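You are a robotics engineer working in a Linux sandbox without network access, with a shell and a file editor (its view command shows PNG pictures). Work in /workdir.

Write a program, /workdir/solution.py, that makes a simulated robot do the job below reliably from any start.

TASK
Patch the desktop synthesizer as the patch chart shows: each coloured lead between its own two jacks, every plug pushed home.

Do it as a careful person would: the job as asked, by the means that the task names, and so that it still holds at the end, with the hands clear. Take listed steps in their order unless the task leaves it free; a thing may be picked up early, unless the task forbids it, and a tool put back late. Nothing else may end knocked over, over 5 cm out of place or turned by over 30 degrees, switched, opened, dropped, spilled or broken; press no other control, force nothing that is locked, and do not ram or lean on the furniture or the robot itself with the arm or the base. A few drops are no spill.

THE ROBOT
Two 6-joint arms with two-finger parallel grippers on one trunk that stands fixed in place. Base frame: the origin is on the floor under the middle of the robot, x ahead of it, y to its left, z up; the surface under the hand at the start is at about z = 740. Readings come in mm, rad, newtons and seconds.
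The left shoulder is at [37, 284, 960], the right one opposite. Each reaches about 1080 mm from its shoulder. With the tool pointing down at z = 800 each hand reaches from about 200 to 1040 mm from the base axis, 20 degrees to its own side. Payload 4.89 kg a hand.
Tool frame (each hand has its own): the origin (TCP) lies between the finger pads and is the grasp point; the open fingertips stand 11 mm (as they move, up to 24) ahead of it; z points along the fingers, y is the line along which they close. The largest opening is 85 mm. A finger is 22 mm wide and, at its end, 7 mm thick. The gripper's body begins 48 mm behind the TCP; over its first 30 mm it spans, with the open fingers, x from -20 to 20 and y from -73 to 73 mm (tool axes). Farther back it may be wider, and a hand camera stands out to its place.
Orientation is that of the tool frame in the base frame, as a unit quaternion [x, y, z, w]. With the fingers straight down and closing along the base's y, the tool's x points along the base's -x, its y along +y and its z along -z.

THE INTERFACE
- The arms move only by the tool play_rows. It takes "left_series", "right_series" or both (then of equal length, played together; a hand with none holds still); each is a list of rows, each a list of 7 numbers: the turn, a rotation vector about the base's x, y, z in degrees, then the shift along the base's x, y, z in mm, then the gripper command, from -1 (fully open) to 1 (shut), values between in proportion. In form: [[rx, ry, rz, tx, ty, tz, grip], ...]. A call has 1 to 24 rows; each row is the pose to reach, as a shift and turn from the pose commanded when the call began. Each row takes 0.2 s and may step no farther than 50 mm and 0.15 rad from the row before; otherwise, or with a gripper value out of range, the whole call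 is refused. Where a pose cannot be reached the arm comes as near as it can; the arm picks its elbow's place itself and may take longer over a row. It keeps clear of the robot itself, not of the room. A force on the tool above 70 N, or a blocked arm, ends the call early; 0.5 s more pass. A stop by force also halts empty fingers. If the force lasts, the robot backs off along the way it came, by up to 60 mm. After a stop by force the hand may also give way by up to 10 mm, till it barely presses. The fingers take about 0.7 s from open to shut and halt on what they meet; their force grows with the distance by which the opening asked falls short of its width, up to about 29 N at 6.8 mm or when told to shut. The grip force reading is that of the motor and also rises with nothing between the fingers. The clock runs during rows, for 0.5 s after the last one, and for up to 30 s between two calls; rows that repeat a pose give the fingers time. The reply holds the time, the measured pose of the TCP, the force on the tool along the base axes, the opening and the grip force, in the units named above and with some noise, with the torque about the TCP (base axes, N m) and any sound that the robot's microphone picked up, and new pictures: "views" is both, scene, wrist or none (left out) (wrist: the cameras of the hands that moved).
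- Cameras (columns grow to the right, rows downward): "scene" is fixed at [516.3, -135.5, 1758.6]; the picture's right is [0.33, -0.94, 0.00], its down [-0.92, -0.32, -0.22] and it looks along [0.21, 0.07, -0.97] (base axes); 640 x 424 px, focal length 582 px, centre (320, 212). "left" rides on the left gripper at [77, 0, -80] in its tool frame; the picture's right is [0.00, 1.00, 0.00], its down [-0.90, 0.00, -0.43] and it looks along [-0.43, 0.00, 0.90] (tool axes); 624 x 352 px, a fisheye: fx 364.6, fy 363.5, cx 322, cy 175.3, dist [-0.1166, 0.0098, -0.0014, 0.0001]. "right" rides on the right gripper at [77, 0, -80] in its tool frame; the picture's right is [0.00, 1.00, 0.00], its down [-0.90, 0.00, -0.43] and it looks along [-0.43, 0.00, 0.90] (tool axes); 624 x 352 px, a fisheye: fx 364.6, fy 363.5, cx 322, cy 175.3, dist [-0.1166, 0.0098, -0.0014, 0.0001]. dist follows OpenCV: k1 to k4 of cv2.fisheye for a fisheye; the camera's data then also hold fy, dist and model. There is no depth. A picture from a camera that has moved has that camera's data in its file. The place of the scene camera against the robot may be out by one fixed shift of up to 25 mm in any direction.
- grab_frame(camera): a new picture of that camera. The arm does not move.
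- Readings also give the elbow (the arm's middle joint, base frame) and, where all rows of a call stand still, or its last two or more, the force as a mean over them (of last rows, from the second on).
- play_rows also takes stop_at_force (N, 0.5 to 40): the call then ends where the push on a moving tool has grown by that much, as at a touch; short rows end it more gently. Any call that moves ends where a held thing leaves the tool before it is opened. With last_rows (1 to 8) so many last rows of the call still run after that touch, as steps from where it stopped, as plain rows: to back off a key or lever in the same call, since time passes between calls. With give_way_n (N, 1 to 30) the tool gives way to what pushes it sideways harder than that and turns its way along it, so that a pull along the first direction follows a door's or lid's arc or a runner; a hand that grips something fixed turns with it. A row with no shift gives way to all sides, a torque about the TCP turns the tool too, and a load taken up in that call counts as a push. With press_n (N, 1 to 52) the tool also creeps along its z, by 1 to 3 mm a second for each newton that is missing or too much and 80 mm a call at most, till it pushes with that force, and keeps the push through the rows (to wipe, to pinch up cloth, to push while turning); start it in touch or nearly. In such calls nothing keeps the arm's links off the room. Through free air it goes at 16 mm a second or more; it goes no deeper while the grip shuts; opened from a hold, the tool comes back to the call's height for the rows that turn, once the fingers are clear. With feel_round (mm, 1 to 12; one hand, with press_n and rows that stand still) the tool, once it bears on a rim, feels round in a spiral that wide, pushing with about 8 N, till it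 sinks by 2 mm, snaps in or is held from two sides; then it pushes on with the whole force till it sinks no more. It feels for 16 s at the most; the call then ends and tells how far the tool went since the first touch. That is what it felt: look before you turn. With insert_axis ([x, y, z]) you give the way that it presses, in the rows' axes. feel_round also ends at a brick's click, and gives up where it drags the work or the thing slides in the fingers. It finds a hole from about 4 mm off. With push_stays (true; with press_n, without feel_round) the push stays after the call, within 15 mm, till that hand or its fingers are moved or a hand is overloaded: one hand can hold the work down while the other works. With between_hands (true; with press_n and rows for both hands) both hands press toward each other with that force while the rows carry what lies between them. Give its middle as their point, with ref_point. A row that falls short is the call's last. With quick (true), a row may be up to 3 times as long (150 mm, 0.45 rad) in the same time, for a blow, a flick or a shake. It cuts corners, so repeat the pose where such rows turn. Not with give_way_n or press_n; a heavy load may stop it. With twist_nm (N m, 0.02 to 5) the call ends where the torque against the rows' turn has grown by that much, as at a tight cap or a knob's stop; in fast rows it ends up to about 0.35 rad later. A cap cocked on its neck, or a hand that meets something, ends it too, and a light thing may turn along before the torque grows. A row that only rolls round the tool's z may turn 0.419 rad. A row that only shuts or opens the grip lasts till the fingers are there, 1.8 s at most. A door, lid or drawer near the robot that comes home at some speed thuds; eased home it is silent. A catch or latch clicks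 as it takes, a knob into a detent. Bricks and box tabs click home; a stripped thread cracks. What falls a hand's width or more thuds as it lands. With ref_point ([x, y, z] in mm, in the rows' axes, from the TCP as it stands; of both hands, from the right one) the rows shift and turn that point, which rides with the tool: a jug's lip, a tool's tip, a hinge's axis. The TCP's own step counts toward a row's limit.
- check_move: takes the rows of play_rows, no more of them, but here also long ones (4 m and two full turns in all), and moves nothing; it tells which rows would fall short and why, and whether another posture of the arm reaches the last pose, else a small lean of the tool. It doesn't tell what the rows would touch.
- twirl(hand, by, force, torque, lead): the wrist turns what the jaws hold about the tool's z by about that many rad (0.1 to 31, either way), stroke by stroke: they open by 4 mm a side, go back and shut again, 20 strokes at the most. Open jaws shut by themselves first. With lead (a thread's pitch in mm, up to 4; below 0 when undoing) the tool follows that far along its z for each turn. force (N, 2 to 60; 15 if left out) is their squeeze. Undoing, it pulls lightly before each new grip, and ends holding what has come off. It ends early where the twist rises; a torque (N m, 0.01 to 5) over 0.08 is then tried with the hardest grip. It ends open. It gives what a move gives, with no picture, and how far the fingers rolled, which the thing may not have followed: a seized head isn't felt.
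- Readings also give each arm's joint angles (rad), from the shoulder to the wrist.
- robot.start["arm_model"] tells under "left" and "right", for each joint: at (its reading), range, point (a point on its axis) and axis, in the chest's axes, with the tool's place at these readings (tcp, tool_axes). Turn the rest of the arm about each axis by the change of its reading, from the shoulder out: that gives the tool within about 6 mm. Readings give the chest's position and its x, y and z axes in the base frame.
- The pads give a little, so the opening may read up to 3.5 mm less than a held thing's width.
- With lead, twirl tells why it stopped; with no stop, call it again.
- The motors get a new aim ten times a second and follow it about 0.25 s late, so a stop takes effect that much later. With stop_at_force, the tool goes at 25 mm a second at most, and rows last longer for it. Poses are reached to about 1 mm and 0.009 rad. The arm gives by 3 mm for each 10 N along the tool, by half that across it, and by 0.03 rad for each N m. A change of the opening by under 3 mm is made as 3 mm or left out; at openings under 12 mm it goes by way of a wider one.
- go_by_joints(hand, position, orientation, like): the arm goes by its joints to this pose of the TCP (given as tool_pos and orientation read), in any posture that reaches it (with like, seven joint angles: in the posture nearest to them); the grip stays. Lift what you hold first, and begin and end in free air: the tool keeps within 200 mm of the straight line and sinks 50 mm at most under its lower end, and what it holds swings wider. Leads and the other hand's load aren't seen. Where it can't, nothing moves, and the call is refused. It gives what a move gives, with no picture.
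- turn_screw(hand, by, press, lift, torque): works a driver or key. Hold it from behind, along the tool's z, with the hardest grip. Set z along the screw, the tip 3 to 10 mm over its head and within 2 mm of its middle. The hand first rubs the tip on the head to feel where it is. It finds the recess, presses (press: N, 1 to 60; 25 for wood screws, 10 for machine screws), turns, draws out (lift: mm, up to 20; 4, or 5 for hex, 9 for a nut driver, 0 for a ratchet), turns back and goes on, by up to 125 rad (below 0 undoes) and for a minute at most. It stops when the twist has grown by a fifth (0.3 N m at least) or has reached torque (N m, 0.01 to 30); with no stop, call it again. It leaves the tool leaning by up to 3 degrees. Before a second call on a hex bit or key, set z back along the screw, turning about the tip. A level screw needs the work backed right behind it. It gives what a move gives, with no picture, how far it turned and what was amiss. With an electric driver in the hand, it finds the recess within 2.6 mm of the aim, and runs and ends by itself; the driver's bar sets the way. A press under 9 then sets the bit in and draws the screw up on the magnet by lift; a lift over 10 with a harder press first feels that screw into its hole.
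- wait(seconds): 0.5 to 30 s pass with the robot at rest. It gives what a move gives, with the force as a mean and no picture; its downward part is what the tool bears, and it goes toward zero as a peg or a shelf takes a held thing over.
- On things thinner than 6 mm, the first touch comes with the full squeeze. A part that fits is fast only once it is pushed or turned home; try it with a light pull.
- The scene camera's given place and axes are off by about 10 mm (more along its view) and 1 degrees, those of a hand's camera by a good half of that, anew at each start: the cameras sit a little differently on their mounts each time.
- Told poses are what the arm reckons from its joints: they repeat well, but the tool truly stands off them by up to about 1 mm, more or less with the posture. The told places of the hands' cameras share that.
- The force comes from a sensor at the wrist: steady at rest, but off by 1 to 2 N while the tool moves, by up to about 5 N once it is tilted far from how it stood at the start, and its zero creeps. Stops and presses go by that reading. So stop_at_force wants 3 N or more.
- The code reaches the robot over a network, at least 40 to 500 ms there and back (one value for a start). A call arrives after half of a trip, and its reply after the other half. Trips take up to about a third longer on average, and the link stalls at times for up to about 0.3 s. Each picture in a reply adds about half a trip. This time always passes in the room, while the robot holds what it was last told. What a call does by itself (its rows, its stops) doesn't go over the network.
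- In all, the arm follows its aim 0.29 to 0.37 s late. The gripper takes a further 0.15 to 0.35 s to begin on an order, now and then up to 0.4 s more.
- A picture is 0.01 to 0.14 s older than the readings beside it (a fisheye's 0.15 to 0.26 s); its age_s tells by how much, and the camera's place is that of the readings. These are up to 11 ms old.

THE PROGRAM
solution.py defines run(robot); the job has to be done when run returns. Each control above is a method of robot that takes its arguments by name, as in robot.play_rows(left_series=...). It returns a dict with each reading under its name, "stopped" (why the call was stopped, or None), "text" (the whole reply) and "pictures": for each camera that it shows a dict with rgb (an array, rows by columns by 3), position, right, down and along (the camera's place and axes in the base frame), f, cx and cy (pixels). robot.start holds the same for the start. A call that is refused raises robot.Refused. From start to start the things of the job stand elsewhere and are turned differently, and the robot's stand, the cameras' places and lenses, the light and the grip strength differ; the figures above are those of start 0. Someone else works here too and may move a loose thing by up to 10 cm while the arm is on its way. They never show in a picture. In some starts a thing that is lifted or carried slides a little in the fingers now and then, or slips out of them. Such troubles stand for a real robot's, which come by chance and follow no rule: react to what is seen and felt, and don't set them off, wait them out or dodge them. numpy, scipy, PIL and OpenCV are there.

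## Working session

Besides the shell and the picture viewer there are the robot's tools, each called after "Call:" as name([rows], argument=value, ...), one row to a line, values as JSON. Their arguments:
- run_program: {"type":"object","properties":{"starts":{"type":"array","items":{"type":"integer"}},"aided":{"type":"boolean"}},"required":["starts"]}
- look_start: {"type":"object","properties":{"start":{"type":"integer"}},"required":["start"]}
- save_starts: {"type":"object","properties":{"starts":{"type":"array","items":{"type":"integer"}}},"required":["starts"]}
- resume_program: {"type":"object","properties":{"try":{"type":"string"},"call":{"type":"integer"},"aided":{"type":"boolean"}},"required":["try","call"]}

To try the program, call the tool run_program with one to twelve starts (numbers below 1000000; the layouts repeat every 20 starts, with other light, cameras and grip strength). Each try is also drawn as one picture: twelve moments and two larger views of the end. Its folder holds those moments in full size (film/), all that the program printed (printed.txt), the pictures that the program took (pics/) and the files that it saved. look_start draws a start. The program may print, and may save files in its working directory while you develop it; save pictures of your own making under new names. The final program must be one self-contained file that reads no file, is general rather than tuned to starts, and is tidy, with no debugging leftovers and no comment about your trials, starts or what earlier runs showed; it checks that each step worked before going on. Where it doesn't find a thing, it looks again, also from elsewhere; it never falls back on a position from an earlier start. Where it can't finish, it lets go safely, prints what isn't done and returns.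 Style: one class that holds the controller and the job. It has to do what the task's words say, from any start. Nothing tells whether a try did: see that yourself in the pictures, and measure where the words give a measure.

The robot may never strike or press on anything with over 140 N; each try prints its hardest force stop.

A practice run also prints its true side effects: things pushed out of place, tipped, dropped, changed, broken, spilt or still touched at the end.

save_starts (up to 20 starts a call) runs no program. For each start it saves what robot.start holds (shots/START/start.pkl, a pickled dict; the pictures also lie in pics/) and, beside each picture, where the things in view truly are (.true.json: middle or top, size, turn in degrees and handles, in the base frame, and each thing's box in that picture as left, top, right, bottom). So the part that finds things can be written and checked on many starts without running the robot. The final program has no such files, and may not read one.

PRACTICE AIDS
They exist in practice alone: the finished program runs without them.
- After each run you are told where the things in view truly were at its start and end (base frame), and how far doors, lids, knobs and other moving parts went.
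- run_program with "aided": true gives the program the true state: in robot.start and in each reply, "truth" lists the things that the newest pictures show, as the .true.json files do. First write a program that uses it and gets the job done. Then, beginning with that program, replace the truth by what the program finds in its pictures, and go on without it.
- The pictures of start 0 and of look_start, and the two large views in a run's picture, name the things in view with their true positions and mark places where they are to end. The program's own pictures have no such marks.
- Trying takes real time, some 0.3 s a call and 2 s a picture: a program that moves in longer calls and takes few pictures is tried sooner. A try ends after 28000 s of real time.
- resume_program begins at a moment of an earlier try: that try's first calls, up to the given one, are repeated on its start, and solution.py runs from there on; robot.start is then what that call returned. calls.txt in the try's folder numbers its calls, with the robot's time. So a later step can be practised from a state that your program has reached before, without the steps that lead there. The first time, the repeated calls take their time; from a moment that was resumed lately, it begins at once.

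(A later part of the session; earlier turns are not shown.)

View /workdir/tmp/a.png

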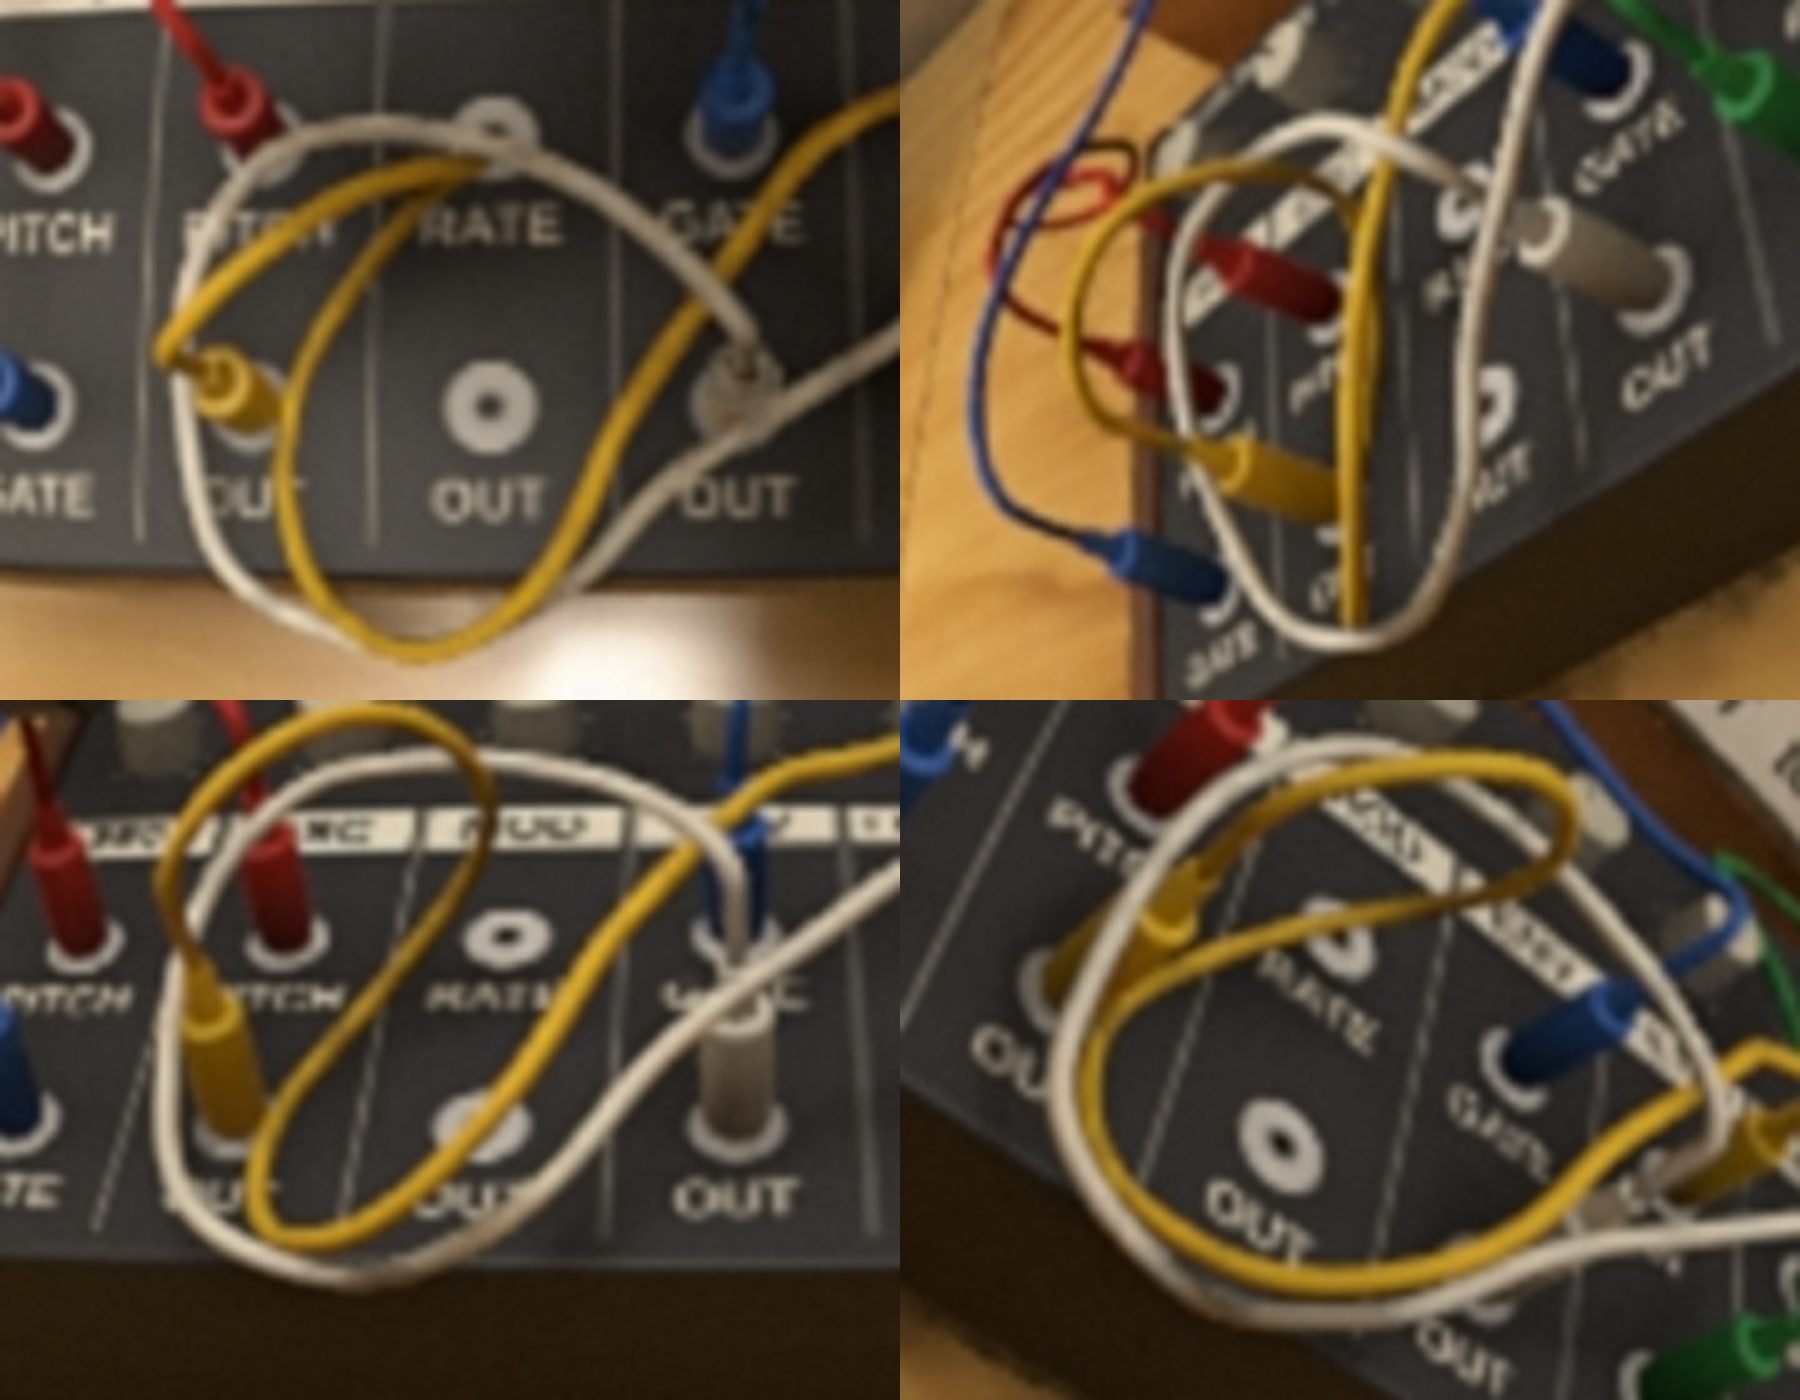

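```bash
cd /workdir && cmp solution.py tmp/final_v12.py && cmp solution.py runs/044_start213/solution.py && echo "solution.py is the file of the last unaided batch" && python3 -c "import solution; print(solution.run)" && grep -nE "open\(|pickle|truth|imread|imwrite|np\.load|import os|note\(|^class " solution.py; grep -n "#" solution.py | cut -c1-150; for s in 186 200 201 202 203 204 205 206 207 208 209 213; do echo "== $s"; cut -c1-130 runs/044_start$s/printed.txt | sort | uniq -c; done
```

```text
solution.py is the file of the last unaided batch
<function run at 0x7fa9e48a9940>
530:class Patcher:
26:DESK_HALF, DESK_DEPTH = 490.0, 352.0  # how far the desk reaches beside and before the chart
30:LOOP = 205.0  # how far a lead that is folded in two reaches behind its plugs
31:SPAN = 340.0  # how far apart a lead's plugs may be held
32:TETHER = 250.0  # how far a loose plug may lie from the jack that the lead's other end goes to
33:HANG = 345.0  # how far a lead hangs below the plug by which it is held
36:SWEEPS = (None, 180, 90, 270, 150)  # for each try at a jack, the side from which it is swept beforehand
40:# Geometry
101:# The hand and the arm
165:# Cameras
216:# The synthesizer: its pose is [x, y, z of the panel, yaw]
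266:                # The bright name strip behind the far row, and the dark panel before it, fix row and column.
299:    # A first look that missed an outer column may have put the grid one column off.
337:# Colours and the chart: its pose is [x, y of the card's lower edge, yaw]
370:    # The blurred edge of a blue or green lead on the wood looks pale, too.
417:# Plugs: a sight is a view and its likeness to one colour, NaN where the view can't tell
556:    # Readings and plain moves
605:    # What stands in the way
761:    # Looking
866:    # Finding plugs
888:        # Two plugs that lie side by side are at first taken for one thick one.
962:    # Taking a plug
1058:            # Moved along its own line, the plug would draw its neighbour after it.
1081:    # Laying a plug down
1096:        # A plug that is let go is turned by its cable, so the neighbouring headings count, too.
1131:            # The cable drags a plug that lies too far off, and lifts one that it has too short a run to.
1203:        # The rising lead draws along what is tangled with it, so it is lifted well away from the desk's edge.
1239:    # Leads that lie under the synthesizer
1307:    # Plugging in
1467:    # The job
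== 186
      1 All leads are patched.
      2 Trouble: the fingers met something beside the green plug.
== 200
      1 All leads are patched.
== 201
      1 All leads are patched.
      2 Trouble: the fingers met something beside the blue plug.
== 202
      1 All leads are patched.
== 203
      1 All leads are patched.
== 204
      1 All leads are patched.
== 205
      1 All leads are patched.
      1 Trouble: a move fell short (stopped in row 5 (left hand): the held thing left the tool; the commanded pose is now the measured one
      1 Trouble: a move fell short (stopped in row 8 (left hand): the force on the tool changed by as much as was asked; the commanded pos
      1 Trouble: the fingers didn't close on the blue plug alone.
      1 Trouble: the plug gives way in the fingers.
== 206
      1 All leads are patched.
      1 Trouble: the fingers met something beside the green plug.
== 207
      1 All leads are patched.
== 208
      1 Not done: not both plugs are home in yellow.
      1 Trouble: a move fell short (stopped in row 20 (right hand): the force on the tool changed by as much as was asked; the commanded p
      1 Trouble: the fingers met something beside the white plug.
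      2 Trouble: the plug gives way in the fingers.
== 209
      1 All leads are patched.
     10 Trouble: the fingers met something beside the white plug.
== 213
      1 All leads are patched.
      1 Trouble: the fingers met something beside the blue plug.
```

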